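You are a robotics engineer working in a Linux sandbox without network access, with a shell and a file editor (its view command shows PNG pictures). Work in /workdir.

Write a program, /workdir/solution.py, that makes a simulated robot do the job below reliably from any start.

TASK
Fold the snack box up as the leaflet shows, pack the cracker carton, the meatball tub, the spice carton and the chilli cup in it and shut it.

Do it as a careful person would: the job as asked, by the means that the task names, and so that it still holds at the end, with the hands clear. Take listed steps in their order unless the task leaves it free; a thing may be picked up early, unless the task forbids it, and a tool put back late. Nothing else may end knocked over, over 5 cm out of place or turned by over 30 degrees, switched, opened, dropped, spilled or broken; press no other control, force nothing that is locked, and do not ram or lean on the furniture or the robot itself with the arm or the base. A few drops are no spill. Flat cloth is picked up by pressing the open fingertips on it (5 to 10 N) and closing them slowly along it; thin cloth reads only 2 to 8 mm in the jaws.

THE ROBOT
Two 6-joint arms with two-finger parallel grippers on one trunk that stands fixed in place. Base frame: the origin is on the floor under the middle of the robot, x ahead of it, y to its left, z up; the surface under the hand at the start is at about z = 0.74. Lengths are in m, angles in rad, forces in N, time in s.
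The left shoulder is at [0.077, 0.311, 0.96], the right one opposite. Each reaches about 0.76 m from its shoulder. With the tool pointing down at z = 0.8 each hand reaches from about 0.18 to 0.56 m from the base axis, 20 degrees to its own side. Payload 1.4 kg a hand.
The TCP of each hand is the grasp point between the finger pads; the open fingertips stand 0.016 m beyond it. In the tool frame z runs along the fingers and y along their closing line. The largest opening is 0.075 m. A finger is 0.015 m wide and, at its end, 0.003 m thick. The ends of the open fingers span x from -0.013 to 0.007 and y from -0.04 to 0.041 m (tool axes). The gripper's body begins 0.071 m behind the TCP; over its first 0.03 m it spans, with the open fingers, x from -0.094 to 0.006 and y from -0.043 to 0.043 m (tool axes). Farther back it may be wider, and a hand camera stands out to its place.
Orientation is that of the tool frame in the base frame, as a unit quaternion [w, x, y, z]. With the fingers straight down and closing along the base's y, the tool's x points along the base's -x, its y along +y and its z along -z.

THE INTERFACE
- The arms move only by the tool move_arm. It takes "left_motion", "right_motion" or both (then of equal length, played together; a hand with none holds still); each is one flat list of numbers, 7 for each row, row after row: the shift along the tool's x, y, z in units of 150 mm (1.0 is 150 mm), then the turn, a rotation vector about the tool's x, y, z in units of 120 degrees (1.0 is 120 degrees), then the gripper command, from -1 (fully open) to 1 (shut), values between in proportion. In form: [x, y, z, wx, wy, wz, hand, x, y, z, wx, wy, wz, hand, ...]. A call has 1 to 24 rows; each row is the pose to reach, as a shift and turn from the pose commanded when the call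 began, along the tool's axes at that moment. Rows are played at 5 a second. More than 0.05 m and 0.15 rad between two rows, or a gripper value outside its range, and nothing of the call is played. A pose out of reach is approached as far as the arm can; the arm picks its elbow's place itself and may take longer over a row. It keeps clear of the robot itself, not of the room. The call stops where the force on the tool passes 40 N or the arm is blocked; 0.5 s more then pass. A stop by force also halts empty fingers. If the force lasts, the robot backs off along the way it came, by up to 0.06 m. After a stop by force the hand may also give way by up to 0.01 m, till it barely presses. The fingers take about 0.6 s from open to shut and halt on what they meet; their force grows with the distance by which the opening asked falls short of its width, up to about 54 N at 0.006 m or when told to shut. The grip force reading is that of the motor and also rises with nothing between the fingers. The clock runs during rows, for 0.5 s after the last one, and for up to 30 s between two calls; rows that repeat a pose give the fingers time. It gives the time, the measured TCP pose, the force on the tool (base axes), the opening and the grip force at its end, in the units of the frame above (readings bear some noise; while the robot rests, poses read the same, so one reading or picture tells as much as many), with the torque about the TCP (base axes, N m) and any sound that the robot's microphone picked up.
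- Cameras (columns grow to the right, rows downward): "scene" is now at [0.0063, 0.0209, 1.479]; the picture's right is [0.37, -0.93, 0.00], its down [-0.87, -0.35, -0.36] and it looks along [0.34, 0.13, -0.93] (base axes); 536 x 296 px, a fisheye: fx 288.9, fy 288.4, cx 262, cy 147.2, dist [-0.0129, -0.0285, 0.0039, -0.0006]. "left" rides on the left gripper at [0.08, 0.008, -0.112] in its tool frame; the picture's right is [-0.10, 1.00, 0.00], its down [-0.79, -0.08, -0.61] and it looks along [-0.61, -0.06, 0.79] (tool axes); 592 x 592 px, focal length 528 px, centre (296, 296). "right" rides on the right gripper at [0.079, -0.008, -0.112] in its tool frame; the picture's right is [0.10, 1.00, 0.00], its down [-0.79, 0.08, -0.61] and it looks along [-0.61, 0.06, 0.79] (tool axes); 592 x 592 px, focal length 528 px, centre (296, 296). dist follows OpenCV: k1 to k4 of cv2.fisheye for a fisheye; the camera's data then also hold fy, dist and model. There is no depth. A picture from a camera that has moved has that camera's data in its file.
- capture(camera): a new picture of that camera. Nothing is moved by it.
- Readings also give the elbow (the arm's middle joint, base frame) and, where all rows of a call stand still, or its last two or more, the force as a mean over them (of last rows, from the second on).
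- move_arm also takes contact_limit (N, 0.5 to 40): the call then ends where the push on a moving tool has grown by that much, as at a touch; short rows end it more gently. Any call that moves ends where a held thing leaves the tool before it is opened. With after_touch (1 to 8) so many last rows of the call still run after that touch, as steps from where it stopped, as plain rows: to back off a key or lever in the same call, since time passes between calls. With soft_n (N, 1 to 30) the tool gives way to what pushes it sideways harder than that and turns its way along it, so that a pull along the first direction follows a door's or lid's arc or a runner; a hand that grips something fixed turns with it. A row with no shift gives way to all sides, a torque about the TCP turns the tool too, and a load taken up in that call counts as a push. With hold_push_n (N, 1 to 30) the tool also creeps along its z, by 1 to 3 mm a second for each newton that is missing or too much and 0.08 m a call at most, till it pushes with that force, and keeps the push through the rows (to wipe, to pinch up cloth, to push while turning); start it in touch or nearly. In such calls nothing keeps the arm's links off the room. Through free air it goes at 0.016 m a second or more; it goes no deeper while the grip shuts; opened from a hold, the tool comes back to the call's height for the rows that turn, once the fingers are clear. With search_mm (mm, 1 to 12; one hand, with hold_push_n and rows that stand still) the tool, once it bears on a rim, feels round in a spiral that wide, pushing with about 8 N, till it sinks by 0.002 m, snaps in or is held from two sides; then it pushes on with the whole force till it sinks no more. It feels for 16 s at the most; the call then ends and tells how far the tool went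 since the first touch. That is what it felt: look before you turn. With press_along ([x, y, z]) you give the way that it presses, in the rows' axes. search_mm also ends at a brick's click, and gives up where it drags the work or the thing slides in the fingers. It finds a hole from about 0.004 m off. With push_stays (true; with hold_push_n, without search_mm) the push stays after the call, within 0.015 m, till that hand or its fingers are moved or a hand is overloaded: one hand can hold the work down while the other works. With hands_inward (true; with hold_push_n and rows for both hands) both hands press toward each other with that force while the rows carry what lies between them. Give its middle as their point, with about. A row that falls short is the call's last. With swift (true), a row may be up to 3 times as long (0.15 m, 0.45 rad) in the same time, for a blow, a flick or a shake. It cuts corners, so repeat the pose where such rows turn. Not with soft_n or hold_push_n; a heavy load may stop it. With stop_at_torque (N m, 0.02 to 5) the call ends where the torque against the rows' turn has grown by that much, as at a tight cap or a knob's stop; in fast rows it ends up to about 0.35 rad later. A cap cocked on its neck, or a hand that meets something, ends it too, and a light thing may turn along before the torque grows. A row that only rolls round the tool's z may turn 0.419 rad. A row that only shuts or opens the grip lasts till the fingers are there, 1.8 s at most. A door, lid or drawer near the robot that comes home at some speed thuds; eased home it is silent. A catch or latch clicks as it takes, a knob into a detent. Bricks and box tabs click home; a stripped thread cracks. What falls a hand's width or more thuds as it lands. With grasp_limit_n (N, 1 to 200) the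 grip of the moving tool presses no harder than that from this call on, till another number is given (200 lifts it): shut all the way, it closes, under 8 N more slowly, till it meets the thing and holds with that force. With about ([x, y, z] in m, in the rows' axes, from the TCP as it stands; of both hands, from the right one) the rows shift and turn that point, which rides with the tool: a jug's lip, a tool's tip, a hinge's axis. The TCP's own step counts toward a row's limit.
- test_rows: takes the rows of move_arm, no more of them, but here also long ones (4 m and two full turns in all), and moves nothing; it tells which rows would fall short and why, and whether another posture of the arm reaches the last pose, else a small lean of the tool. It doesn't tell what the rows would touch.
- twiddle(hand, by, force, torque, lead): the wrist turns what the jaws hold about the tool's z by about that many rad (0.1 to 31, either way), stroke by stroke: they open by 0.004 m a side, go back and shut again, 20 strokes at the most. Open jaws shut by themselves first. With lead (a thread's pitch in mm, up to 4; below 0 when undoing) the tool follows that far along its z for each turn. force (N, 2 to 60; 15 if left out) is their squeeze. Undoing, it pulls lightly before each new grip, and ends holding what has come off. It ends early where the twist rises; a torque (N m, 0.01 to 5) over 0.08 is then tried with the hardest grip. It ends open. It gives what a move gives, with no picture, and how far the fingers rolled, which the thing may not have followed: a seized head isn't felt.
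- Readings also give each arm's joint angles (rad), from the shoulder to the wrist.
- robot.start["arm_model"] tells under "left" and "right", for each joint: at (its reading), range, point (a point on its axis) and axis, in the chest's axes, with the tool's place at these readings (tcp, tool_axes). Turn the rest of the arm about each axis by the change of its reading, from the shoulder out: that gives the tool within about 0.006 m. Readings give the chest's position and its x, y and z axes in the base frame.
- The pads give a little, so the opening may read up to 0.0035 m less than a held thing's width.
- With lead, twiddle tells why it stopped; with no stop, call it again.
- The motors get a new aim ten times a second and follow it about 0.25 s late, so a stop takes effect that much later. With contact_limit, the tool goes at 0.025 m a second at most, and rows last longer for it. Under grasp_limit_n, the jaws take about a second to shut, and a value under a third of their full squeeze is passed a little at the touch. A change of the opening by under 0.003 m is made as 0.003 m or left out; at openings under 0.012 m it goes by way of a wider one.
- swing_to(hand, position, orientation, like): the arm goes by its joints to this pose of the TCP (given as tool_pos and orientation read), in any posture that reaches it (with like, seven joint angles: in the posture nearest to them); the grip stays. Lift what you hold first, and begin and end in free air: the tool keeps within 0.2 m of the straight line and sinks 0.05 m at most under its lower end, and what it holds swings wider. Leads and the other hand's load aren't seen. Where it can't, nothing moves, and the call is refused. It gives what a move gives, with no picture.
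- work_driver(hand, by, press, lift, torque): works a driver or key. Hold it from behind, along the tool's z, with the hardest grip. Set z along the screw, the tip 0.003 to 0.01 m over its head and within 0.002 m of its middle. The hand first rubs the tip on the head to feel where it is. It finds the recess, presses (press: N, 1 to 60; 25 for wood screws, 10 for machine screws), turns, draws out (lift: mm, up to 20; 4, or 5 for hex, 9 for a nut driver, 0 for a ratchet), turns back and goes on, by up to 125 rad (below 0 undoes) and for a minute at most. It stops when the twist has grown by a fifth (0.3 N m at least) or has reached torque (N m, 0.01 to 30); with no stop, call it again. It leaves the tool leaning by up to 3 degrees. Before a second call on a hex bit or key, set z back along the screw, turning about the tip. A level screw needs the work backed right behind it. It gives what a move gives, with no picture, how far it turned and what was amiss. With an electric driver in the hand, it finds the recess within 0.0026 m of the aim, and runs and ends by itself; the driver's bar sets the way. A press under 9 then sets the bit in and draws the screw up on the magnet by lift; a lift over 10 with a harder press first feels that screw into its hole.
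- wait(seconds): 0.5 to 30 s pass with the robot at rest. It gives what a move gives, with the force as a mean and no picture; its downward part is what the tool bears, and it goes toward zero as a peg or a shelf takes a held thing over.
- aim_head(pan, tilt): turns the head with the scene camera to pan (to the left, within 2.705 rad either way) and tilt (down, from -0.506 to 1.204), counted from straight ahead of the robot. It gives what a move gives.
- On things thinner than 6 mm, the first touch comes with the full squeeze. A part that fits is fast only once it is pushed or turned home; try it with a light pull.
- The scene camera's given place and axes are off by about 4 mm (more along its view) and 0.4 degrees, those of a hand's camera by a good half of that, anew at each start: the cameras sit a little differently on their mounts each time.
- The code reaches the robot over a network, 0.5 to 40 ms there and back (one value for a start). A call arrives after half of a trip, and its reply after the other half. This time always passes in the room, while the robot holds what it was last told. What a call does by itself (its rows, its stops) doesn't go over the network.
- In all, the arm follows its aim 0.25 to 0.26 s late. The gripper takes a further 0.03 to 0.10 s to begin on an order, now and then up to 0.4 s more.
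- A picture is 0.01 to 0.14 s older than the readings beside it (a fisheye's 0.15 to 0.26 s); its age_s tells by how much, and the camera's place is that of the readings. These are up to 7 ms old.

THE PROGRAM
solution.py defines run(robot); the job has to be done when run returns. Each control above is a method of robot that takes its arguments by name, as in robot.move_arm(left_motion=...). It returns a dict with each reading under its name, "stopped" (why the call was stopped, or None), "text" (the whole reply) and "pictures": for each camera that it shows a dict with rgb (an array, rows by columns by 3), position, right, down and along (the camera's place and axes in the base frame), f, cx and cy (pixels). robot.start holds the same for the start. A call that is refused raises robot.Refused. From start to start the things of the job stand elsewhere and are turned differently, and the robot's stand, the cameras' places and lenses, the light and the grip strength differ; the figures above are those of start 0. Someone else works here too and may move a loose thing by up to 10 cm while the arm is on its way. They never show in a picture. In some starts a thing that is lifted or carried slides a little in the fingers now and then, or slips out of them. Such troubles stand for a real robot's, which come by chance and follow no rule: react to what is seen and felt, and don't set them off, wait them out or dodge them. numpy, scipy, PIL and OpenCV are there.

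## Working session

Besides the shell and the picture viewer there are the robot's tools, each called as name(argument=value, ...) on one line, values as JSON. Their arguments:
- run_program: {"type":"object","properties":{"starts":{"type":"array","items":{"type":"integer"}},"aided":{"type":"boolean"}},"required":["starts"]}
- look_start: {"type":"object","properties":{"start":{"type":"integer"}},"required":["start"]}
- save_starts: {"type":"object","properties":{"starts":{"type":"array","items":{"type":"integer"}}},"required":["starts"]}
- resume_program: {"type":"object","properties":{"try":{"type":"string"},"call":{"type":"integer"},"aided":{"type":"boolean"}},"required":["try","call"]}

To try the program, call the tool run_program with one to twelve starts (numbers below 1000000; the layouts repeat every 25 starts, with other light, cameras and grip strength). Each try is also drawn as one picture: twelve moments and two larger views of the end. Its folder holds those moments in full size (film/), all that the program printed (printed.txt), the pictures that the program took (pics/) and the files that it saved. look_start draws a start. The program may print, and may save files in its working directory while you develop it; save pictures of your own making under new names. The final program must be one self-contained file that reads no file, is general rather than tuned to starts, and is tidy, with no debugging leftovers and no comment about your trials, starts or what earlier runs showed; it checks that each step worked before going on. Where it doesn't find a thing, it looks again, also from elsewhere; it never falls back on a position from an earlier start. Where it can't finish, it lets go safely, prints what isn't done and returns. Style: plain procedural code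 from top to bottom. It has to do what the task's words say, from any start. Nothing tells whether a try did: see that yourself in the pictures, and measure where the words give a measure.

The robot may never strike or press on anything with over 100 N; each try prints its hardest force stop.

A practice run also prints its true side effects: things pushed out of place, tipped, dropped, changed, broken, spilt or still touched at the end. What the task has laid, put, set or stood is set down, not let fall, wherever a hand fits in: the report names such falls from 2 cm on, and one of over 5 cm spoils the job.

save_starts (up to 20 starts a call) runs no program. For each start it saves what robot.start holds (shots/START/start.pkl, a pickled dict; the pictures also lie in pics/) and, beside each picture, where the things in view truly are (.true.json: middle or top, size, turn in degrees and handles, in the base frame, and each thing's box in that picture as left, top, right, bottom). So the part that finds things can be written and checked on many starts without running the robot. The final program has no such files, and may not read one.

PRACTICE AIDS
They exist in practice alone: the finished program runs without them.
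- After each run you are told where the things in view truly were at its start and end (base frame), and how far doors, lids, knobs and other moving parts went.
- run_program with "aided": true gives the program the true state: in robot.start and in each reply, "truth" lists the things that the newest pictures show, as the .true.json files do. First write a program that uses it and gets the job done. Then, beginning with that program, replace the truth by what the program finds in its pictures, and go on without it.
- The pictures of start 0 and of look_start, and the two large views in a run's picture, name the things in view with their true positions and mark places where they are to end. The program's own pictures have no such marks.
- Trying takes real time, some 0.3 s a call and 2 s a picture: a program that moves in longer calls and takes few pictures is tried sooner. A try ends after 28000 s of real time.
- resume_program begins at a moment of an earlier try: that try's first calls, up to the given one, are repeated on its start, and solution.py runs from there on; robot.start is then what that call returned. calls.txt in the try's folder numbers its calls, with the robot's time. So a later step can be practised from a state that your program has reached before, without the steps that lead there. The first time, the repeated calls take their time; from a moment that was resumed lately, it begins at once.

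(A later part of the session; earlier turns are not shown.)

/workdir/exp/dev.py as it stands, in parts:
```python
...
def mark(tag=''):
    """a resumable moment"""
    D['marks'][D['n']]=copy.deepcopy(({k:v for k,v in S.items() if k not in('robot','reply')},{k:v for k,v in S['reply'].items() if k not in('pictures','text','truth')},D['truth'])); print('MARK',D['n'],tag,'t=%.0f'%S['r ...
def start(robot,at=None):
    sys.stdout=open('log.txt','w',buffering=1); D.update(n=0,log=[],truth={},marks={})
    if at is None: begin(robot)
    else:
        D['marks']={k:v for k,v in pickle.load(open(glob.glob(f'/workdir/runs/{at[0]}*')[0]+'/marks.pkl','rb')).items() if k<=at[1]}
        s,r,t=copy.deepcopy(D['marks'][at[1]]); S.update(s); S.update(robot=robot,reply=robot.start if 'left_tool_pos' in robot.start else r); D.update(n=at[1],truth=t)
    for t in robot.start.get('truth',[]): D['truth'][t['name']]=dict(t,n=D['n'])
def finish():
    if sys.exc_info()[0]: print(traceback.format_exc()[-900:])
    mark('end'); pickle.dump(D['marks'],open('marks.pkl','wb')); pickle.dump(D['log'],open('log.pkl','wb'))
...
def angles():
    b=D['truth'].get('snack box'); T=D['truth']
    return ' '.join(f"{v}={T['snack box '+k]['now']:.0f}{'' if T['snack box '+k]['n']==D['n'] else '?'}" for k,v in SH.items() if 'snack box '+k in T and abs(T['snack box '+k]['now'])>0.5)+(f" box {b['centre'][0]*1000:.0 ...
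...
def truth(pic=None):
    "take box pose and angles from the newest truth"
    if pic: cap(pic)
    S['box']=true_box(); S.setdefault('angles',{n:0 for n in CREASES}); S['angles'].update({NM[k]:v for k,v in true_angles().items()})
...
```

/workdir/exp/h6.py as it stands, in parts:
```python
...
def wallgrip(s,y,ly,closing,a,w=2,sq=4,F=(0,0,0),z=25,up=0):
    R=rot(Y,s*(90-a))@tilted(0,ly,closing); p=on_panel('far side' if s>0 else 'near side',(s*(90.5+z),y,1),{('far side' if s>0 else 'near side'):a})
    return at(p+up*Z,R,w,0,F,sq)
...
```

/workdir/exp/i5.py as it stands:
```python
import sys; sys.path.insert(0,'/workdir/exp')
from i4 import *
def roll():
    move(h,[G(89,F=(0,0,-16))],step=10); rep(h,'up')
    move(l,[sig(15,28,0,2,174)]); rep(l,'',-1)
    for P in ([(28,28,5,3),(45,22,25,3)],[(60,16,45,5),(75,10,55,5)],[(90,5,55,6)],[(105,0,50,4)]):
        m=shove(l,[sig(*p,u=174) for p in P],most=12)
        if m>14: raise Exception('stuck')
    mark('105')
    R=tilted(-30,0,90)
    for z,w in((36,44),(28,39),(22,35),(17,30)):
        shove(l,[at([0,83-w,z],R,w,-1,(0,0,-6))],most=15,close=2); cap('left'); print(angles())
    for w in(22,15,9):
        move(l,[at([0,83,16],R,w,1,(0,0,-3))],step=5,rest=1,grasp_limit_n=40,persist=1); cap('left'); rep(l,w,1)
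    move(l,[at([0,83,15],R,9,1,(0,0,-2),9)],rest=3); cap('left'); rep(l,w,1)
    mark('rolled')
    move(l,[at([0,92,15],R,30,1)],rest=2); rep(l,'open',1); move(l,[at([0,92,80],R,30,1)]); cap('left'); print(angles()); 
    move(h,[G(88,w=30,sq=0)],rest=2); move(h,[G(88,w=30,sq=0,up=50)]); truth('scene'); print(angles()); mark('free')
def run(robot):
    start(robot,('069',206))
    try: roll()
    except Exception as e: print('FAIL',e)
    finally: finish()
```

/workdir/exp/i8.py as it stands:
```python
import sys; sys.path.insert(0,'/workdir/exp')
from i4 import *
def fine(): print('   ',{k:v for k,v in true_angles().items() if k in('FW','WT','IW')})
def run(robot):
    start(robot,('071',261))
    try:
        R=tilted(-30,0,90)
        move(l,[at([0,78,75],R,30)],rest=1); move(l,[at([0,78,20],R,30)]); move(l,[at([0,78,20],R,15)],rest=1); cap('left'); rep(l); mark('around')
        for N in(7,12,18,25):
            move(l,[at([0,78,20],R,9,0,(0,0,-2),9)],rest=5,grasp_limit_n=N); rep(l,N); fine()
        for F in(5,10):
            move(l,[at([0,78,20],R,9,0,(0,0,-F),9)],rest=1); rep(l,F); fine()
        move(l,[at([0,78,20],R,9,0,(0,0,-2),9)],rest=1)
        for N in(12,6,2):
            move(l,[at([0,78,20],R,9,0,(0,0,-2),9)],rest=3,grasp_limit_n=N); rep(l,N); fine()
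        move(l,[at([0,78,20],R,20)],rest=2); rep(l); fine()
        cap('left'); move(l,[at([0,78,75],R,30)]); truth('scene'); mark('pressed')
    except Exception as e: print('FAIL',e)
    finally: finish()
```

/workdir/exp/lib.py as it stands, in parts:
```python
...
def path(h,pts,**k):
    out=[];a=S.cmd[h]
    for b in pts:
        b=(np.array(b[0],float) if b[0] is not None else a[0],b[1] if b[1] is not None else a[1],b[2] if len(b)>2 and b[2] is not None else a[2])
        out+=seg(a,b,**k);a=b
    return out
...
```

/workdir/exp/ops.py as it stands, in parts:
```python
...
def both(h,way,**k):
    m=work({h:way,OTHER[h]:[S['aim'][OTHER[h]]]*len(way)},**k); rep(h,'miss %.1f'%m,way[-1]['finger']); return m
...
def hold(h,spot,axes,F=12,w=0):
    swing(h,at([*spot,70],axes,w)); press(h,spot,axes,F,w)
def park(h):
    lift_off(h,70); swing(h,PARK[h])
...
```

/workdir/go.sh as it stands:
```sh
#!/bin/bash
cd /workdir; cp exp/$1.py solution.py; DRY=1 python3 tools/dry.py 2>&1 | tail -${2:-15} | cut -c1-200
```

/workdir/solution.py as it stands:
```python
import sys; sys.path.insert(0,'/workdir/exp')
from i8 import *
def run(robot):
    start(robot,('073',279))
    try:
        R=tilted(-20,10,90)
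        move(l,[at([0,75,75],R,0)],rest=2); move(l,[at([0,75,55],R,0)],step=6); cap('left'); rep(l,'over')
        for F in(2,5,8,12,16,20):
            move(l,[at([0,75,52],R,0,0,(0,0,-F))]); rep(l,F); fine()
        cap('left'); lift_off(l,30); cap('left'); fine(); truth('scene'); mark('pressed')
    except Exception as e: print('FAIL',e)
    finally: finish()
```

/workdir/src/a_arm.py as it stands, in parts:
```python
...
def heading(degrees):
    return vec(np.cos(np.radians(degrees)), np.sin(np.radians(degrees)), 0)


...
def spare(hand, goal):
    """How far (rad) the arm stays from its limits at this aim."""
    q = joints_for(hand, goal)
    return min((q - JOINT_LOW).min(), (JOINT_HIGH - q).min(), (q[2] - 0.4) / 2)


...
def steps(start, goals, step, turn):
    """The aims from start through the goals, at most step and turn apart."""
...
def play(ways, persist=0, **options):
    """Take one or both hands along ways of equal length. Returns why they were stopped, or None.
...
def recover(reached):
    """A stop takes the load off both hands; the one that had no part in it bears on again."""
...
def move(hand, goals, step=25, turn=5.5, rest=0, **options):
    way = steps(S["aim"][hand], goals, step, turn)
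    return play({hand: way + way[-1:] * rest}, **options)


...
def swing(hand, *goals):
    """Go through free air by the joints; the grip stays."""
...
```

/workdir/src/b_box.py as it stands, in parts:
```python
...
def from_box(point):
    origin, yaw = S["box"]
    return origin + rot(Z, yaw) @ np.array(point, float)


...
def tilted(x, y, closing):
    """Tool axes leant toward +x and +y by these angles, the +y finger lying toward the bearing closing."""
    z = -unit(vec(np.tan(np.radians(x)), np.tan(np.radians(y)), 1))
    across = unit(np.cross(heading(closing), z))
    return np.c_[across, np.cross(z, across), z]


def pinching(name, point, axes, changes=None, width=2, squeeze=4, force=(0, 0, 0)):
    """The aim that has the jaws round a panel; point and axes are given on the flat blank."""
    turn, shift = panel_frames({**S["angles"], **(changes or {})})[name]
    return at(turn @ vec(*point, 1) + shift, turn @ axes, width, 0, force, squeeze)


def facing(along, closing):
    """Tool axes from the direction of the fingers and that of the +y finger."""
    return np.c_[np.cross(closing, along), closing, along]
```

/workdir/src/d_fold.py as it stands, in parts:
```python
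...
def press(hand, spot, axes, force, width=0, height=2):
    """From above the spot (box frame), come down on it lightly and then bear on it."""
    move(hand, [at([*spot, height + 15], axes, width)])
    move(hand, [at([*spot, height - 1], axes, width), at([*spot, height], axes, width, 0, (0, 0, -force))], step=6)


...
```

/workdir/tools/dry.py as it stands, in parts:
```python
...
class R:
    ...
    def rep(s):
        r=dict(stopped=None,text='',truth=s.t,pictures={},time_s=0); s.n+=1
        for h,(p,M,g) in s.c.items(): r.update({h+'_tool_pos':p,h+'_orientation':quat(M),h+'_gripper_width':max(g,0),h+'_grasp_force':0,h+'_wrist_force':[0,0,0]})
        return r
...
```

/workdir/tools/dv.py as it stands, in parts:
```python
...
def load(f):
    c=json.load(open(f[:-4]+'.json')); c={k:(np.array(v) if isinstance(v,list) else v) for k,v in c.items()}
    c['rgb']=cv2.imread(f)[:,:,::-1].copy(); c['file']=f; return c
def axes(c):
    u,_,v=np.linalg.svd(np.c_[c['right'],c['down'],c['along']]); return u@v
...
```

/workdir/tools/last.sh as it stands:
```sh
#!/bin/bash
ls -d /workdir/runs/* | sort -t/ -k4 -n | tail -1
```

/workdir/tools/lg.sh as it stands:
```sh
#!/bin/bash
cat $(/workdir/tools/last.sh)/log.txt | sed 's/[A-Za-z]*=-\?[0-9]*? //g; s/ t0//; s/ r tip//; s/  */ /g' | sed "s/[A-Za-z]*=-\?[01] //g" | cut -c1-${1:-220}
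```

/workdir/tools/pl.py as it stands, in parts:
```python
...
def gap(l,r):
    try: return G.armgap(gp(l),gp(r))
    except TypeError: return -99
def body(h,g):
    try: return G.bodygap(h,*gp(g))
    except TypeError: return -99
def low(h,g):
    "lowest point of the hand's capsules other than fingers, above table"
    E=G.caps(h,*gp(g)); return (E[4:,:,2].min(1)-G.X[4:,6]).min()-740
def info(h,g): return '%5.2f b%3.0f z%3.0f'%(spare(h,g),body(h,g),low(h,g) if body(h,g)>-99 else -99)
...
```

resume_program(try="073_start4", call=279, aided=true)

```text
start 4: the program ran to its end; ended at 394 s after 13 calls; force stops 0; side effects: none; picture: runs/074_start4/film.png
truly, at the start (base frame, m): snack box middle [0.392, -0.187, 0.741], turned -180.0 degrees; cracker carton middle [0.344, 0.103, 0.761], turned 144.0 degrees; snack box inside top [0.392, -0.189, 0.743], turned -180.0 degrees; meatball tub middle [0.513, 0.233, 0.762], turned 144.0 degrees; spice carton middle [0.437, 0.128, 0.76], turned 144.0 degrees; chilli cup middle [0.414, 0.225, 0.761], turned 144.0 degrees; snack box right front ear middle [0.275, -0.08, 0.741], turned to -0.0 degrees (shut 90.0, open 0.0); snack box right side middle [0.275, -0.187, 0.741], turned to 0.0 degrees (shut 90.0, open 0.0); goods board middle [0.426, 0.173, 0.746], turned 144.0 degrees; snack box front wall middle [0.391, -0.081, 0.741], turned to -0.0 degrees (shut 90.0, open 0.0); snack box wall top middle [0.391, -0.053, 0.741], turned to -0.0 degrees (shut 90.0, open 0.0); snack box inner wall middle [0.391, -0.025, 0.741], turned to -0.0 degrees (shut 90.0, open 0.0); snack box right back ear middle [0.276, -0.293, 0.741], turned to 0.0 degrees (shut 90.0, open 0.0); snack box back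 wall middle [0.392, -0.293, 0.741], turned to -0.0 degrees (shut 90.0, open 0.0); snack box left front ear middle [0.507, -0.079, 0.741], turned to -0.0 degrees (shut 90.0, open 0.0); snack box left side middle [0.508, -0.186, 0.741], turned to 0.0 degrees (shut 90.0, open 0.0)
truly, at the end (base frame, m): snack box middle [0.358, -0.23, 0.742], turned 180.0 degrees; cracker carton middle [0.344, 0.103, 0.761], turned 144.0 degrees; snack box inside top [0.358, -0.232, 0.743], turned 180.0 degrees; snack box wall top middle [0.359, -0.152, 0.791], turned to 80.9 degrees (shut 90.0, open 0.0); snack box inner wall middle [0.359, -0.155, 0.767], turned to 98.1 degrees (shut 90.0, open 0.0); snack box front wall middle [0.359, -0.148, 0.766], turned to 89.5 degrees (shut 90.0, open 0.0); snack box left back ear middle [0.45, -0.336, 0.766], turned to -0.5 degrees (shut 90.0, open 0.0); snack box left side middle [0.45, -0.231, 0.766], turned to 88.7 degrees (shut 90.0, open 0.0); snack box right side middle [0.266, -0.23, 0.766], turned to 88.7 degrees (shut 90.0, open 0.0); snack box back wall middle [0.358, -0.336, 0.741], turned to -0.0 degrees (shut 90.0, open 0.0); snack box left lid wing middle [0.463, -0.441, 0.742], turned to 1.2 degrees (shut 90.0, open 0.0); snack box lid middle [0.357, -0.437, 0.741], turned to 0.0 degrees (shut 90.0, open 0.0); snack box right back ear middle [0.265, -0.335, 0.766], turned to -0.8 degrees (shut 90.0, open 0.0); snack box leaflet middle [0.692, -0.283, 0.873], turned -102.0 degrees; snack box right lid wing middle [0.251, -0.44, 0.742], turned to 0.1 degrees (shut 90.0, open 0.0); snack box lid flap middle [0.356, -0.534, 0.742], turned to 0.1 degrees (shut 90.0, open 0.0)
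truly, parts that move: snack box right front ear turns from 90 (shut) to 0 (open) degrees: -0 at the start, -0 to -0 on the way, -0 at the end; snack box right side turns from 90 (shut) to 0 (open) degrees: 0 at the start, 0 to 88.7 on the way, 88.7 at the end; snack box front wall turns from 90 (shut) to 0 (open) degrees: -0 at the start, -0 to 89.9 on the way, 89.5 at the end; snack box wall top turns from 90 (shut) to 0 (open) degrees: -0 at the start, -0 to 80.9 on the way, 80.9 at the end; snack box inner wall turns from 90 (shut) to 0 (open) degrees: -0 at the start, -0 to 108.1 on the way, 98.1 at the end; snack box right back ear turns from 90 (shut) to 0 (open) degrees: 0 at the start, -0.8 to 0 on the way, -0.8 at the end; snack box back wall turns from 90 (shut) to 0 (open) degrees: -0 at the start, -0.1 to 0.1 on the way, -0 at the end; snack box left front ear turns from 90 (shut) to 0 (open) degrees: -0 at the start, -0 to -0 on the way, -0 at the end
```

```bash
cd /workdir; tools/lg.sh
```

```text
282 over l tip [ 0.8 75.3 55.5] F [-0.6 0.4 0.8] w 0.0 39.9 | Sn=88 Sf=88 FW=90 WT=73 IW=106 box 358 -230 1 y0
283 2 l tip [-0.4 74.7 55.2] F [ 0.1 -0.3 -2.7] w 0.0 39.8 | Sn=88 Sf=88 FW=90 WT=75 IW=104 box 358 -230 1 y0
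 {'FW': 89.7, 'WT': 74.6, 'IW': 104.3}
 >> 284 heard: click, click
284 5 l tip [-0.9 75. 53.5] F [ 0.5 -0.3 -5.8] w 0.0 39.7 | Sn=89 Sf=89 FW=90 WT=80 IW=99 box 358 -230 1 y0
 {'FW': 89.5, 'WT': 80.5, 'IW': 98.6}
285 8 l tip [-0.8 75.7 52.5] F [ 0.2 -0.1 -8.3] w 0.0 40.2 | Sn=89 Sf=89 FW=90 WT=80 IW=99 box 358 -230 1 y0
 {'FW': 89.5, 'WT': 80.5, 'IW': 98.6}
286 12 l tip [-1.7 75.8 51.5] F [ 0.4 -0.2 -12.4] w 0.0 39.3 | Sn=89 Sf=89 FW=90 WT=80 IW=99 box 358 -230 1 y0
 {'FW': 89.5, 'WT': 80.5, 'IW': 98.6}
287 16 l tip [-4.5 76. 50.9] F [ 0.5 0. -16. ] w 0.0 40.4 | Sn=89 Sf=89 FW=90 WT=81 IW=98 box 358 -230 1 y0
 {'FW': 89.5, 'WT': 80.9, 'IW': 98.2}
288 20 l tip [-2.4 77.3 50.4] F [ 0.4 0.1 -17.1] w 0.0 40.3 | Sn=89 Sf=89 FW=90 WT=81 IW=98 box 358 -230 1 y0
 {'FW': 89.5, 'WT': 80.9, 'IW': 98.2}
 {'FW': 89.5, 'WT': 80.9, 'IW': 98.1}
MARK 292 pressed t=394
MARK 292 end t=394
```

```bash
cd /workdir
cat > tmp/p3.py <<'EOF'
import json,glob,numpy as np,pickle
for s in range(25):
    T={}
    for f in glob.glob(f'/workdir/shots/{s}/**/*.true.json',recursive=True):
        d=json.load(open(f)); d=d if isinstance(d,list) else d.get('things',d)
        for t in d: T[t['name']]=t
    b=T['goods board']; c=np.array(b['centre'][:2])*1000; a=np.radians(b['yaw']); R=np.array([[np.cos(a),-np.sin(a)],[np.sin(a),np.cos(a)]]); hs=np.array(b['size'][:2])*500
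    P=np.array([c+R@(hs*[i,j]) for i in(-1,1) for j in(-1,1)]); k=P[:,1].argmin()
    x=T['snack box']; L=T.get('snack box leaflet')
    print(s,'box',[round(1000*v) for v in x['centre'][:2]],round((x['yaw'])%360-180),'board',c.round(),'low corner',P[k].round(),'minx %.0f'%P[:,0].min(),'leaf',L and ([round(1000*v) for v in L['centre'][:2]],L['yaw']),[[round(1000*v) for v in T[n]['centre'][:2]] for n in('cracker carton','meatball tub','spice carton','chilli cup') if n in T])
EOF
python3 tmp/p3.py | sed 's/\. / /g; s/\.\]/]/g; s/, / /g'
```

```text
0 box [380 -217] -23 board [437 133] low corner [429 -39] minx 293 leaf None [[411 238] [452 28] [392 144] [489 120]]
1 box [396 -327] 5 board [494 110] low corner [363  -2] minx 331 leaf None [[386 115] [599 94] [471 70] [521 155]]
2 box [458 -87] 12 board [497 321] low corner [489 149] minx 353 leaf None [[523 216] [483 426] [542 310] [445 334]]
3 box [348 -163] 3 board [486 178] low corner [621  71] minx 325 leaf None [[586 137] [393 229] [521 208] [445 144]]
4 box [392 -187] 0 board [426 173] low corner [407   2] minx 269 leaf None [[344 103] [513 233] [437 128] [414 225]]Traceback (most recent call last):
  File "/workdir/tmp/p3.py", line 7, in <module>
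    b=T['goods board']; c=np.array(b['centre'][:2])*1000; a=np.radians(b['yaw']); R=np.array([[np.cos(a),-np.sin(a)],[np.sin(a),np.cos(a)]]); hs=np.array(b['size'][:2])*500
      ~^^^^^^^^^^^^^^^
KeyError: 'goods board'
```

```bash
cd /workdir; cat tools/lay2.py | head -20 | cut -c1-220; ls tmp/*.pkl tmp/*.json 2>/dev/null; sed -i "s/    b=T\['goods board'\]/    if 'goods board' not in T or 'snack box' not in T: print(s,'missing',[k for k in T if 'snack' not in k]); continue\n    b=T['goods board']/" tmp/p3.py;  python3 tmp/p3.py | sed 's/\. / /g; s/\.\]/]/g; s/, / /g; s/leaf None//' | tail -20
```

```text
from dv import *
ims=[]
for s in range(25):
    c=load(f'/workdir/shots/{s}/pics/000_scene.png')
    im=rect(c,np.array([0,0,0.74]),np.eye(3),(0.0,0.95),(-0.8,0.6),0.0044)
    for x in (0.2,0.4,0.6): cv2.line(im,(0,int((0.95-x)/0.0044)),(12,int((0.95-x)/0.0044)),(255,0,0))
    for y in (0.3,-0.3): cv2.circle(im,(int((0.6-y)/0.0044),int(0.89/0.0044)),3,(255,0,0)); cv2.circle(im,(int((0.6-y)/0.0044),int(0.89/0.0044)),int(0.49/0.0044),(0,255,0))
    cv2.putText(im,str(s),(3,14),0,0.5,(255,255,0),1); ims.append(im)
save(grid(ims,5))
tmp/cal.pkl
tmp/cal4.pkl
tmp/err4.pkl
tmp/guard.pkl
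tmp/views.pkl
tmp/views2.pkl
5 missing ['cracker carton' 'meatball tub' 'spice carton' 'chilli cup']
6 box [338 -75] 20 board [447 265] low corner [375 108] minx 349  [[463 372] [420 163] [409 292] [489 234]]
7 box [420 -213] 9 board [538 188] low corner [401  83] minx 378  [[431 198] [642 168] [513 149] [567 233]]
8 box [458 -253] 10 board [529 123] low corner [641  -8] minx 359  [[439 182] [611 56] [489 100] [575 148]]
9 box [341 -143] 15 board [464 249] low corner [544  96] minx 374  [[435 145] [502 348] [498 218] [425 285]]
10 missing ['cracker carton' 'meatball tub' 'spice carton' 'chilli cup']
11 box [398 -169] -4 board [483 171] low corner [585  32] minx 311  [[569 106] [406 244] [525 191] [435 149]]
12 missing ['cracker carton' 'meatball tub' 'spice carton' 'chilli cup']
13 missing ['cracker carton' 'meatball tub' 'spice carton' 'chilli cup']
14 box [461 -65] 14 board [482 217] low corner [607  98] minx 316  [[386 268] [570 159] [444 191] [526 247]]
15 missing ['cracker carton' 'meatball tub' 'spice carton' 'chilli cup']
16 box [370 -137] -7 board [449 182] low corner [310  79] minx 290  [[556 170] [346 206] [475 221] [419 139]]
17 box [393 -135] -20 board [467 209] low corner [466  37] minx 318  [[394 130] [547 278] [483 165] [450 259]]
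18 missing ['cracker carton' 'meatball tub' 'spice carton' 'chilli cup']
19 missing ['cracker carton' 'meatball tub' 'spice carton' 'chilli cup']
20 missing ['cracker carton' 'meatball tub' 'spice carton' 'chilli cup']
21 missing ['cracker carton' 'meatball tub' 'spice carton' 'chilli cup']
22 missing ['cracker carton' 'meatball tub' 'spice carton' 'chilli cup']
23 box [412 -288] -1 board [468  81] low corner [388 -72] minx 378  [[489 187] [436 -20] [432 110] [509 48]]
24 box [420 -139] 12 board [430 192] low corner [285  99] minx 276  [[324 212] [531 161] [402 155] [463 233]]
```

```bash
cd /workdir; cat > tmp/p4.py <<'EOF'
import sys; sys.path.insert(0,'/workdir/tools')
from pl import *
A=S['angles']; A.update({'far side':89,'near side':89,'front wall':90,'wall top':81,'inner wall':98,'far front ear':90,'near front ear':90})
def chk(tag,path,L):
    print(tag,'spare %.2f body %.0f'%(min(spare('right',g) for g in path),min(body('right',g) for g in path)),'gaps',[round(min(gap(l,g) for g in path)) for l in L])
for bx,by in((360,-230),(400,-230),(380,-310)):
    S['box']=(vec(bx,by,740),0); print(bx,by)
    L=[at([-91.5,y,27],tilted(0,ly,c),2) for y,ly,c in((35,35,0),(35,35,180),(30,42,0),(30,42,180))]
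    print([info('left',l) for l in L])
    A.update({'back wall':0,'lid':0})
    for end,s in ENDS.items():
      for flip in(1,-1):
        chk(end+' back ear %d'%flip,[pinching(end+' back ear',(s*122,-121),facing(-s*X,flip*Z),{end+' back ear':a}) for a in range(0,151,15)],L)
    A.update({'back wall':55,'lid':15})
    for end,s in ENDS.items():
      for flip in(1,-1):
        chk(end+' wing %d'%flip,[pinching(end+' wing',(s*115,-252),facing(Y,flip*Z),{end+' wing':a}) for a in range(0,151,15)],L)
    for bw,lid in((55,15),(40,0)):
      A.update({'back wall':bw,'lid':lid})
      for psi in(0,30,50,-30):
        for flip in(1,-1):
          P=[pinching('flap',(0,-310),facing(heading(90-psi),flip*Z),{'flap':a}) for a in range(0,151,15)]
          print('flap',bw,psi,flip,np.array([spare('right',g) for g in P]).round(1),min(round(body('right',g)) for g in P),[round(min(gap(l,g) for g in P)) for l in L]) if bx==360 else 0
EOF
python3 tmp/p4.py
```

```text
360 -230
[' 0.55 b 40 z 67', '-0.63 b 29 z 53', ' 0.62 b 40 z 51', '-0.66 b 29 z 37']
far back ear 1 spare 0.47 body 161 gaps [30, 69, 36, 77]
far back ear -1 spare -1.06 body 144 gaps [32, 49, 38, 53]
near back ear 1 spare 0.53 body 30 gaps [-11, 22, 5, 31]
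near back ear -1 spare -1.04 body 36 gaps [5, 29, 2, 37]
far wing 1 spare -0.90 body 199 gaps [112, 157, 130, 169]
far wing -1 spare -0.69 body 218 gaps [149, 196, 167, 208]
near wing 1 spare 0.12 body 67 gaps [95, 133, 105, 145]
near wing -1 spare -0.95 body 46 gaps [71, 110, 91, 124]
flap 55 0 1 [ 0.1  0.2  0.3  0.3  0.3  0.2  0.  -0.4 -1.  -1.3 -1.5] 98 [1, 14, 9, 26]
flap 55 0 -1 [-0.5 -0.7 -0.9 -1.1 -0.9 -0.6 -0.2 -0.3 -0.6 -0.9 -1.1] 58 [-24, -14, -24, -18]
flap 55 30 1 [ 0.6  0.8  0.9  0.8  0.8  0.6  0.3  0.1 -1.3 -1.6 -1.6] 40 [-45, -32, -48, -35]
flap 55 30 -1 [-0.5 -0.6 -0.7 -0.7 -0.8 -0.7 -0.6 -0.  -1.6 -1.9 -1.9] -30 [-15, 7, -24, 17]
flap 55 50 1 [ 0.7  0.6  0.6  0.5  0.4  0.3  0.2 -0.1 -1.  -1.3 -1.5] -17 [-22, -9, -16, 1]
flap 55 50 -1 [-0.7 -0.7 -0.6 -0.5 -0.4 -0.2 -0.1 -0.8 -1.5 -1.7 -1.8] -75 [-8, 31, -2, 38]
flap 55 -30 1 [-0.6 -0.4 -0.4 -0.3 -0.4 -0.5 -0.7 -0.9 -1.1 -1.3 -1.5] 180 [22, 52, 23, 58]
flap 55 -30 -1 [-0.5 -0.8 -1.  -0.9 -0.6 -0.4 -0.5 -0.6 -0.8 -0.9 -1.1] 145 [23, 46, 29, 47]
flap 40 0 1 [-0.5 -0.2  0.1  0.3  0.5  0.6  0.7  0.6  0.3  0.1 -1.2] 98 [57, 63, 61, 60]
flap 40 0 -1 [-0.3 -0.1 -0.3 -0.5 -0.6 -0.8 -0.9 -1.1 -0.8 -0.  -0.8] 67 [3, 22, 10, 15]
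flap 40 30 1 [ 0.2  0.5  0.7  0.8  0.8  0.7  0.6  0.4  0.3 -0.1 -1. ] 36 [-7, 22, 0, 23]
flap 40 30 -1 [-0.  -0.2 -0.3 -0.4 -0.4 -0.4 -0.4 -0.3 -0.1 -0.7 -1.4] -42 [37, 58, 42, 70]
flap 40 50 1 [ 0.4  0.5  0.7  0.7  0.5  0.4  0.2  0.1 -0.  -0.7 -1.1] -25 [18, 43, 34, 58]
flap 40 50 -1 [-0.3 -0.4 -0.4 -0.4 -0.4 -0.3 -0.2 -0.1 -0.7 -1.2 -1.4] -70 [37, 82, 46, 81]
flap 40 -30 1 [-0.9 -0.7 -0.7 -0.3 -0.2 -0.1 -0.1 -0.2 -0.4 -0.7 -1.1] -99 [-99, -99, -99, -99]
flap 40 -30 -1 [-0.9 -0.6 -0.4 -0.6 -0.8 -1.1 -0.8 -0.5 -0.2 -0.4 -0.7] -99 [-99, -99, -99, -99]
400 -230
[' 0.48 b 80 z 67', '-0.56 b 69 z 53', ' 0.55 b 80 z 51', '-0.59 b 69 z 37']
far back ear 1 spare 0.47 body 198 gaps [30, 69, 36, 77]
far back ear -1 spare -1.06 body 184 gaps [32, 49, 38, 53]
near back ear 1 spare 0.69 body 68 gaps [-10, 22, 5, 31]
near back ear -1 spare -1.05 body 75 gaps [5, 30, 2, 37]
far wing 1 spare -0.87 body -99 gaps [-99, -99, -99, -99]
far wing -1 spare -0.73 body 256 gaps [148, 196, 166, 208]
near wing 1 spare 0.03 body 97 gaps [95, 133, 105, 145]
near wing -1 spare -1.06 body 81 gaps [73, 110, 93, 124]
380 -310
[' 0.19 b 60 z 67', '-0.68 b 49 z 53', ' 0.32 b 60 z 51', '-0.70 b 49 z 37']
far back ear 1 spare 0.28 body 180 gaps [30, 69, 36, 77]
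far back ear -1 spare -1.02 body 164 gaps [32, 49, 38, 53]
near back ear 1 spare 0.71 body 49 gaps [-11, 18, 5, 31]
near back ear -1 spare -0.97 body 55 gaps [5, 29, 2, 37]
far wing 1 spare -1.08 body -99 gaps [-99, -99, -99, -99]
far wing -1 spare -0.54 body 250 gaps [150, 196, 167, 208]
near wing 1 spare 0.25 body 92 gaps [95, 133, 105, 145]
near wing -1 spare -1.07 body 91 gaps [71, 110, 90, 124]
```

```bash
cd /workdir; cat > tmp/p5.py <<'EOF'
import sys; sys.path.insert(0,'/workdir/tools')
from pl import *
A=S['angles']; A.update({'far side':89,'near side':89,'front wall':90,'wall top':81,'inner wall':98,'far front ear':90,'near front ear':90})
for bx,by in((340,-200),(340,-290)):
  S['box']=(vec(bx,by,740),0); print(bx,by)
  for bw,lid in((55,15),(75,15)):
    A.update({'back wall':bw,'lid':lid})
    for end,s in ENDS.items():
      for psi in(0,25):
        for flip in(1,-1):
          P=[pinching(end+' wing',(s*115,-252),facing(heading(90+s*psi),flip*Z),{end+' wing':a}) for a in range(0,151,15)]
          sp=np.array([spare('right',g) for g in P])
          if (sp>0).sum()>4: print(end,bw,psi,flip,sp.round(1),min(round(body('right',g)) for g in P))
EOF
python3 tmp/p5.py
```

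```text
340 -200
far 55 0 1 [ 0.1  0.1  0.2  0.2  0.2  0.3  0.3  0.1 -0.2 -0.5 -0.8] 183
far 55 0 -1 [-0.8 -0.5 -0.2  0.1  0.3  0.3  0.3  0.3  0.3  0.3  0.3] 190
far 55 25 -1 [-0.7 -0.5 -0.3 -0.1  0.1  0.2  0.4  0.5  0.7  0.8  0.8] 135
near 55 0 1 [0.4 0.4 0.4 0.4 0.4 0.4 0.4 0.4 0.4 0.3 0.1] 41
near 55 0 -1 [-0.3 -0.7 -1.  -0.8 -0.4 -0.1  0.2  0.3  0.4  0.4  0.4] 14
near 55 25 1 [ 0.6  0.6  0.6  0.6  0.6  0.5  0.4  0.3  0.3  0.  -0.2] -3
near 55 25 -1 [-0.  -0.5 -0.9 -0.3  0.1  0.4  0.4  0.4  0.3  0.2  0.1] -12
far 75 0 1 [ 0.2  0.2  0.2  0.2  0.3  0.3  0.3  0.4  0.2 -0.1 -0.4] 184
far 75 0 -1 [-1.1 -0.8 -0.6 -0.3 -0.   0.3  0.4  0.4  0.3  0.3  0.3] 186
far 75 25 1 [-0.5 -0.5 -0.5 -0.5 -0.2  0.1  0.2  0.4  0.4  0.1 -0.3] -99
far 75 25 -1 [-1.1 -0.9 -0.7 -0.5 -0.2  0.   0.2  0.4  0.6  0.7  0.8] 148
near 75 0 1 [ 0.4  0.4  0.4  0.4  0.4  0.4  0.4  0.3  0.  -0.3 -0.5] 36
near 75 0 -1 [-1.  -0.6 -0.2  0.1  0.4  0.4  0.4  0.4  0.4  0.4  0.4] 6
near 75 25 1 [ 0.5  0.5  0.6  0.5  0.4  0.3  0.1 -0.1 -0.4 -0.6 -0.7] -7
near 75 25 -1 [-1.  -0.2  0.3  0.4  0.4  0.4  0.3  0.3  0.2  0.1  0.1] -17
340 -290
far 55 0 -1 [-0.5 -0.3  0.   0.2  0.2  0.1  0.1  0.1  0.1  0.1  0.1] 213
far 55 25 -1 [-0.7 -0.6 -0.3 -0.1  0.   0.2  0.4  0.5  0.6  0.7  0.7] -99
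near 55 0 1 [0.3 0.3 0.3 0.3 0.3 0.3 0.3 0.3 0.3 0.3 0.3] 52
near 55 25 1 [0.5 0.6 0.6 0.6 0.6 0.6 0.5 0.4 0.3 0.2 0.1] 32
near 55 25 -1 [ 0.2 -0.2 -0.6 -1.  -0.5 -0.1  0.2  0.4  0.3  0.2  0.1] 33
far 75 0 1 [ 0.2  0.2  0.2  0.3  0.3  0.3  0.4  0.2 -0.1 -0.4 -0.7] 184
far 75 0 -1 [-0.8 -0.6 -0.3 -0.   0.2  0.3  0.3  0.3  0.3  0.3  0.3] 185
far 75 25 1 [-0.5 -0.5 -0.5 -0.2  0.   0.2  0.4  0.4  0.1 -0.3 -0.6] -99
far 75 25 -1 [-0.9 -0.7 -0.5 -0.3 -0.   0.2  0.4  0.5  0.7  0.8  0.8] 135
near 75 0 1 [ 0.4  0.4  0.4  0.4  0.4  0.4  0.4  0.4  0.4  0.2 -0.1] 39
near 75 0 -1 [-0.5 -0.9 -0.9 -0.5 -0.2  0.1  0.4  0.4  0.4  0.4  0.4] 16
near 75 25 1 [ 0.6  0.6  0.6  0.6  0.6  0.5  0.4  0.3  0.1 -0.2 -0.4] -3
near 75 25 -1 [-0.1 -0.7 -0.8 -0.1  0.3  0.5  0.4  0.4  0.3  0.2  0.2] -6
```

```bash
cd /workdir; cat > tmp/p6.py <<'EOF'
import sys; sys.path.insert(0,'/workdir/tools')
from pl import *
A=S['angles']; A.update({'far side':89,'near side':89,'front wall':90,'wall top':81,'inner wall':98,'far front ear':90,'near front ear':90})
for bx,by in((360,-230),(360,-310)):
    S['box']=(vec(bx,by,740),0); print(bx,by)
    P={end:[pinching(end+' back ear',(s*122,-121),facing(-s*X,Z),{end+' back ear':a}) for a in range(0,151,15)] for end,s in ENDS.items()}
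    for tag,l in [(f'pinch FW x{x} lx{lx} c{c}',at([x,78,30],tilted(lx,0,c),9)) for x in(-40,0) for lx in(-20,-35) for c in(90,-90)]+[(f'press x{x} {lx} {ly} c{c}',at([x,77,53],tilted(lx,ly,c),0)) for x in(0,) for lx,ly in((-15,25),(-15,35)) for c in(90,0)]+[(f'near side {y} {ly}',at([-91.5,y,z],tilted(0,ly,0),2)) for y,z,ly in((45,32,40),(50,36,45),(45,34,50))]:
        print(tag,info('left',l),[round(min(gap(l,g) for g in P[e])) for e in P])
EOF
python3 tmp/p6.py
```

```text
360 -230
pinch FW x-40 lx-20 c90  0.28 b 20 z101 [10, -37]
pinch FW x-40 lx-20 c-90  0.14 b 35 z 88 [25, -1]
pinch FW x-40 lx-35 c90  0.41 b-11 z 70 [25, -28]
pinch FW x-40 lx-35 c-90  0.18 b  8 z 56 [50, 20]
pinch FW x0 lx-20 c90  0.16 b 55 z101 [10, -37]
pinch FW x0 lx-20 c-90  0.06 b 75 z 88 [17, -28]
pinch FW x0 lx-35 c90  0.35 b 29 z 70 [9, -37]
pinch FW x0 lx-35 c-90  0.08 b 35 z 56 [29, 4]
press x0 -15 25 c90  0.49 b 75 z120 [33, 17]
press x0 -15 25 c0  0.46 b114 z110 [-3, -9]
press x0 -15 35 c90  0.59 b 74 z102 [50, 29]
press x0 -15 35 c0  0.58 b115 z 92 [7, 5]
near side 45 40  0.63 b 40 z 60 [39, 8]
near side 50 45  0.70 b 40 z 53 [46, 14]
near side 45 50  0.73 b 40 z 39 [51, 11]
360 -310
pinch FW x-40 lx-20 c90 -0.08 b-99 z-99 [-99, -99]
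pinch FW x-40 lx-20 c-90 -0.08 b-99 z-99 [-99, -99]
pinch FW x-40 lx-35 c90 -0.08 b-99 z-99 [-99, -99]
pinch FW x-40 lx-35 c-90  0.01 b  9 z 56 [50, 20]
pinch FW x0 lx-20 c90 -0.08 b-99 z-99 [-99, -99]
pinch FW x0 lx-20 c-90 -0.08 b-99 z-99 [-99, -99]
pinch FW x0 lx-35 c90 -0.08 b-99 z-99 [-99, -99]
pinch FW x0 lx-35 c-90 -0.08 b-99 z-99 [-99, -99]
press x0 -15 25 c90  0.19 b 75 z120 [33, 17]
press x0 -15 25 c0  0.06 b114 z110 [-3, -12]
press x0 -15 35 c90  0.36 b 74 z102 [50, 29]
press x0 -15 35 c0  0.32 b115 z 92 [7, 5]
near side 45 40  0.39 b 40 z 60 [39, 9]
near side 50 45  0.48 b 40 z 53 [46, 14]
near side 45 50  0.52 b 40 z 39 [51, 11]
```

```bash
cd /workdir; cat > exp/j1.py <<'EOF'
import sys; sys.path.insert(0,'/workdir/exp')
from i8 import *
def turn_panel(name,point,axes,top,chg={},back=None,out=36,hold=None,N=35):
    G=lambda a,w=2,sq=4,c=chg,o=0:pinching(name,vec(*point)-o*axes[:2,2],axes,{**c,name:a},w,sq)
    a0=max(0,S['angles'][name])
    swing(h,G(a0,30,0,{},out+15)); 
    if hold: hold()
    move(h,[G(a0,30,0,{},out),G(a0,30,0,{})],step=20)
    move(h,[G(a0,2,4,{})],rest=2,grasp_limit_n=N); rep(h,'pinch')
    for a in np.linspace(a0,top,4)[1:]:
        move(h,[G(b) for b in np.linspace(a0,a,6)[1:]],turn=8); rep(h,'%.0f'%a); a0=a
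    back=back or 0.5*top+8
    move(h,[G(b) for b in np.linspace(a0,back,8)[1:]],turn=8); rep(h,'back')
    move(h,[G(back,25,0),G(back,25,0),G(back,25,0,chg,out)],step=20)
def wt_hold():
    R=tilted(-15,35,90); swing(l,at([0,77,110],R,0)); press(l,(0,76),R,12,height=53); rep(l,'hold')
def back_ears():
    for end,s in ENDS.items():
        turn_panel(end+' back ear',(s*122,-121),facing(-s*X,Z),150,hold=wt_hold if s>0 else None); cap(h); print('rest',angles())
        move(h,[dict(S['aim'][h],tip=S['aim'][h]['tip']+20*Z)])
    park(l); truth('scene'); mark('back ears')
L=lambda **k:wallgrip(-1,45,40,0,89,z=32,**k)
def bw_up():
    R=tilted(0,-45,90); T=lambda y,z:at([0,y,z],R,0)
    swing(h,T(-360,90))
    g=L(w=25,sq=0); swing(l,dict(g,tip=g['tip']-60*g['axes'][:,2])); move(l,[g]); move(l,[L()],rest=3,grasp_limit_n=45); rep(l,'pinch')
    g=L(); piv=from_box([0,82,0]); M=rot(rot(Z,S['box'][1])@X,-7)
    move(l,[dict(g,tip=piv+M@(g['tip']-piv)+3*Z,axes=M@g['axes'])],step=10); cap('scene'); rep(l,'lifted'); print(D['truth']['snack box lid flap']['centre'])
    move(h,[T(-345,15),T(-340,3),T(-308,3)],step=10); rep(h,'under'); cap(h)
    move(l,[L(F=(0,0,-8))],step=10); rep(l,'down'); mark('under')
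    for P in([(-300,60),(-270,130)],[(-215,150),(-150,120)],[(-110,75),(-95,45)],[(-84,40)]):
        both(h,steps(S['aim'][h],[T(*p) for p in P],25,8),close=3); cap('scene'); print(angles())
    move(h,[T(-110,35),T(-200,30),T(-330,40),T(-340,200)]); truth('scene'); print('rest',angles()); mark('bw')
def run(robot):
    start(robot,('074',292))
    try:
        move(h,[dict(S['aim'][h],tip=S['aim'][h]['tip']+30*Z,width=30)]); park(l)
        back_ears(); bw_up()
    except Exception as e: print('FAIL',e)
    finally: finish()
EOF
./go.sh j1 12
```

```text
call 334 ['run:38', 'bw_up:32'] row 0 right unreachable [ 0.3 -0.6  0.8] q=[-0.8  1.5  0.5  1.8  1.1 -1. ]
call 335 ['run:38', 'bw_up:32'] row 0 right unreachable [ 0.3 -0.6  0.8] q=[-0.8  1.4  0.5  1.8  1.1 -1. ]
call 336 ['run:38', 'bw_up:32'] row 0 right unreachable [ 0.3 -0.5  0.8] q=[-0.8  1.5  0.5  1.8  1.1 -1. ]
call 338 ['run:38', 'bw_up:32'] row 0 right unreachable [ 0.3 -0.5  0.8] q=[-0.8  1.3  0.7  1.7  1.1 -1. ]
call 339 ['run:38', 'bw_up:32'] row 0 right unreachable [ 0.3 -0.5  0.8] q=[-0.8  1.3  0.7  1.7  1.1 -1. ]
call 340 ['run:38', 'bw_up:32'] row 0 right unreachable [ 0.3 -0.5  0.8] q=[-0.8  1.3  0.7  1.7  1.1 -1. ]
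call 341 ['run:38', 'bw_up:32'] row 0 right unreachable [ 0.3 -0.5  0.8] q=[-0.8  1.3  0.7  1.7  1.1 -1. ]
call 343 ['run:38', 'bw_up:32'] row 0 right unreachable [ 0.4 -0.5  0.8] q=[-0.8  1.2  0.9  1.6  1.1 -1. ]
call 344 ['run:38', 'bw_up:32'] row 0 right unreachable [ 0.3 -0.5  0.8] q=[-0.8  1.2  0.9  1.6  1.1 -1. ]
call 345 ['run:38', 'bw_up:32'] row 0 right unreachable [ 0.4 -0.5  0.8] q=[-0.8  1.2  0.9  1.6  1.1 -1. ]
call 346 ['run:38', 'bw_up:32'] row 0 right unreachable [ 0.3 -0.5  0.8] q=[-0.8  1.2  0.9  1.6  1.1 -1. ]
call 353 ['run:38', 'bw_up:33'] row 12 right unreachable [ 0.3 -0.5  0.8] q=[-0.8  1.2  1.   1.5  1.1 -1. ] .. row 22 right unreachable [ 0.3 -0.6  0.9] q=[-0.9  1.2  0.2  2.2  1.1 -1.1]
```

```bash
cd /workdir; python3 - <<'EOF'
s=open('exp/j1.py').read()
a=s.index('def bw_up'); b=s.index('def run')
s=s[:a]+'''def bw_up(s=1,first=45,top=90):
    g=wallgrip(s,-45,first,0,89,z=27,w=25,sq=0); swing(h,dict(g,tip=g['tip']-60*g['axes'][:,2])); move(h,[g])
    g=wallgrip(s,-45,first,0,89,z=27); move(h,[g],rest=3,grasp_limit_n=55); rep(h,'pinch')
    piv=from_box([0,-81.5,1]); ax=rot(Z,S['box'][1])@X
    P=lambda a:dict(g,tip=piv+rot(ax,a)@(g['tip']-piv),axes=rot(ax,a)@g['axes'],force=-Z*min(5,a/12))
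    for a0,a in((0,30),(30,60),(60,top)):
        move(h,[P(b) for b in np.linspace(a0,a,6)[1:]]); cap('scene'); rep(h,a)
    move(h,[P(b) for b in np.linspace(top,55,6)[1:]]+[dict(P(b),force=0*Z) for b in np.linspace(50,0,8)]); rep(h,'back')
    g=dict(g,width=25,squeeze=0); move(h,[g,g,dict(g,tip=g['tip']-60*g['axes'][:,2])]); truth('scene'); print('rest',angles()); mark('bw')
'''+s[b:]
open('exp/j1.py','w').write(s)
EOF
./go.sh j1 12
```

```text
call 323 ['run:36', 'bw_up:24'] row 19 right unreachable [ 0.4 -0.2  0.8] q=[0.4 0.8 1.4 1.3 2.3 2.1]
call 324 ['run:36', 'bw_up:24'] row 0 right unreachable [ 0.5 -0.2  0.8] q=[0.4 0.8 1.5 1.2 2.3 2.1]
call 334 ['run:36', 'bw_up:31'] row 3 right unreachable [ 0.5 -0.2  0.8] q=[0.4 0.8 1.5 1.2 2.3 2.1] .. row 4 right unreachable [ 0.4 -0.2  0.8] q=[0.4 0.8 1.4 1.3 2.3 2.1]
```

```bash
cd /workdir; cat > tmp/p7.py <<'EOF'
import sys; sys.path.insert(0,'/workdir/tools')
from pl import *
from h6 import wallgrip
for bx,by in((360,-230),(360,-310),(400,-230),(400,-310)):
  S['box']=(vec(bx,by,740),0); print(bx,by)
  for s in(1,-1):
    for c in(0,180):
      for first in(35,45):
        g=wallgrip(s,-45,first,c,89,z=27); piv=from_box([0,-81.5,1])
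        P=[dict(g,tip=piv+rot(X,a)@(g['tip']-piv),axes=rot(X,a)@g['axes']) for a in range(0,91,15)]
        sp=np.array([spare('right',g) for g in P])
        if sp.min()>-0.05: print(s,c,first,np.round(sp*100),min(round(body('right',g)) for g in P),[round(low('right',g)) for g in(P[0],P[-1])])
EOF
python3 tmp/p7.py
```

```text
360 -230
1 0 35 [21. 39. 55. 63. 57. 42. 13.] 214 [67, 18]
1 0 45 [ 8. 29. 47. 62. 61. 53. 32.] 214 [44, 41]
1 180 45 [39. 55. 62. 58. 42. 24.  1.] 225 [30, 54]
-1 0 35 [-2. 29. 47. 53. 66. 73. 50.] 27 [66, 18]
360 -310
1 0 45 [34. 52. 64. 59. 51. 31. -3.] 214 [44, 41]
-1 0 35 [41. 46. 55. 71. 73. 49. 22.] 27 [66, 18]
-1 0 45 [20. 45. 49. 62. 80. 64. 39.] 27 [44, 41]
400 -230
1 0 45 [11. 31. 47. 52. 48. 40. 18.] 254 [44, 41]
1 180 45 [26. 42. 49. 53. 42. 26.  5.] 265 [30, 54]
-1 0 35 [ 5. 32. 56. 69. 81. 70. 45.] 67 [66, 18]
400 -310
-1 0 35 [42. 62. 70. 85. 70. 46. 17.] 67 [66, 18]
-1 0 45 [25. 53. 65. 77. 81. 61. 35.] 67 [44, 41]
```

```bash
cd /workdir; sed -i 's/first=45,top=90/first=40,top=90/' exp/j1.py; ./go.sh j1 12
```

```text
(no output)
```

resume_program(try="074_start4", call=292, aided=true)

```text
start 4: the program ran to its end; ended at 480 s after 42 calls; force stops 0; side effects: none; picture: runs/075_start4/film.png
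truly, at the start (base frame, m): snack box middle [0.392, -0.187, 0.741], turned -180.0 degrees; cracker carton middle [0.344, 0.103, 0.761], turned 144.0 degrees; snack box inside top [0.392, -0.189, 0.743], turned -180.0 degrees; meatball tub middle [0.513, 0.233, 0.762], turned 144.0 degrees; spice carton middle [0.437, 0.128, 0.76], turned 144.0 degrees; chilli cup middle [0.414, 0.225, 0.761], turned 144.0 degrees; snack box right front ear middle [0.275, -0.08, 0.741], turned to -0.0 degrees (shut 90.0, open 0.0); snack box right side middle [0.275, -0.187, 0.741], turned to 0.0 degrees (shut 90.0, open 0.0); goods board middle [0.426, 0.173, 0.746], turned 144.0 degrees; snack box front wall middle [0.391, -0.081, 0.741], turned to -0.0 degrees (shut 90.0, open 0.0); snack box wall top middle [0.391, -0.053, 0.741], turned to -0.0 degrees (shut 90.0, open 0.0); snack box inner wall middle [0.391, -0.025, 0.741], turned to -0.0 degrees (shut 90.0, open 0.0); snack box right back ear middle [0.276, -0.293, 0.741], turned to 0.0 degrees (shut 90.0, open 0.0); snack box back wall middle [0.392, -0.293, 0.741], turned to -0.0 degrees (shut 90.0, open 0.0); snack box left front ear middle [0.507, -0.079, 0.741], turned to -0.0 degrees (shut 90.0, open 0.0); snack box left side middle [0.508, -0.186, 0.741], turned to 0.0 degrees (shut 90.0, open 0.0)
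truly, at the end (base frame, m): snack box middle [0.359, -0.232, 0.741], turned 180.0 degrees; cracker carton middle [0.344, 0.103, 0.761], turned 144.0 degrees; snack box inside top [0.359, -0.234, 0.743], turned 180.0 degrees; meatball tub middle [0.513, 0.233, 0.762], turned 144.0 degrees; spice carton middle [0.437, 0.128, 0.76], turned 144.0 degrees; chilli cup middle [0.414, 0.225, 0.761], turned 144.0 degrees; snack box left side middle [0.451, -0.232, 0.766], turned to 89.3 degrees (shut 90.0, open 0.0); snack box left back ear middle [0.423, -0.314, 0.766], turned to 83.0 degrees (shut 90.0, open 0.0); snack box wall top middle [0.359, -0.153, 0.791], turned to 74.9 degrees (shut 90.0, open 0.0); snack box inner wall middle [0.359, -0.157, 0.768], turned to 104.0 degrees (shut 90.0, open 0.0); snack box front wall middle [0.359, -0.15, 0.766], turned to 89.7 degrees (shut 90.0, open 0.0); snack box back wall middle [0.359, -0.335, 0.753], turned to 27.0 degrees (shut 90.0, open 0.0); snack box right back ear middle [0.294, -0.314, 0.767], turned to 81.1 degrees (shut 90.0, open 0.0); snack box right side middle [0.267, -0.232, 0.766], turned to 88.3 degrees (shut 90.0, open 0.0); snack box left lid wing middle [0.464, -0.423, 0.809], turned to 1.2 degrees (shut 90.0, open 0.0); snack box lid middle [0.358, -0.42, 0.807], turned to 7.7 degrees (shut 90.0, open 0.0)
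truly, parts that move: snack box right front ear turns from 90 (shut) to 0 (open) degrees: -0 at the start, -0 to -0 on the way, -0 at the end; snack box right side turns from 90 (shut) to 0 (open) degrees: 0 at the start, 0 to 89 on the way, 88.3 at the end; snack box front wall turns from 90 (shut) to 0 (open) degrees: -0 at the start, -0 to 89.7 on the way, 89.7 at the end; snack box wall top turns from 90 (shut) to 0 (open) degrees: -0 at the start, -0 to 80.9 on the way, 74.9 at the end; snack box inner wall turns from 90 (shut) to 0 (open) degrees: -0 at the start, -0 to 105.7 on the way, 104 at the end; snack box right back ear turns from 90 (shut) to 0 (open) degrees: 0 at the start, -0.8 to 149.3 on the way, 81.1 at the end; snack box back wall turns from 90 (shut) to 0 (open) degrees: -0 at the start, -1.1 to 87.3 on the way, 27 at the end; snack box left front ear turns from 90 (shut) to 0 (open) degrees: -0 at the start, -0 to -0 on the way, -0 at the end
```

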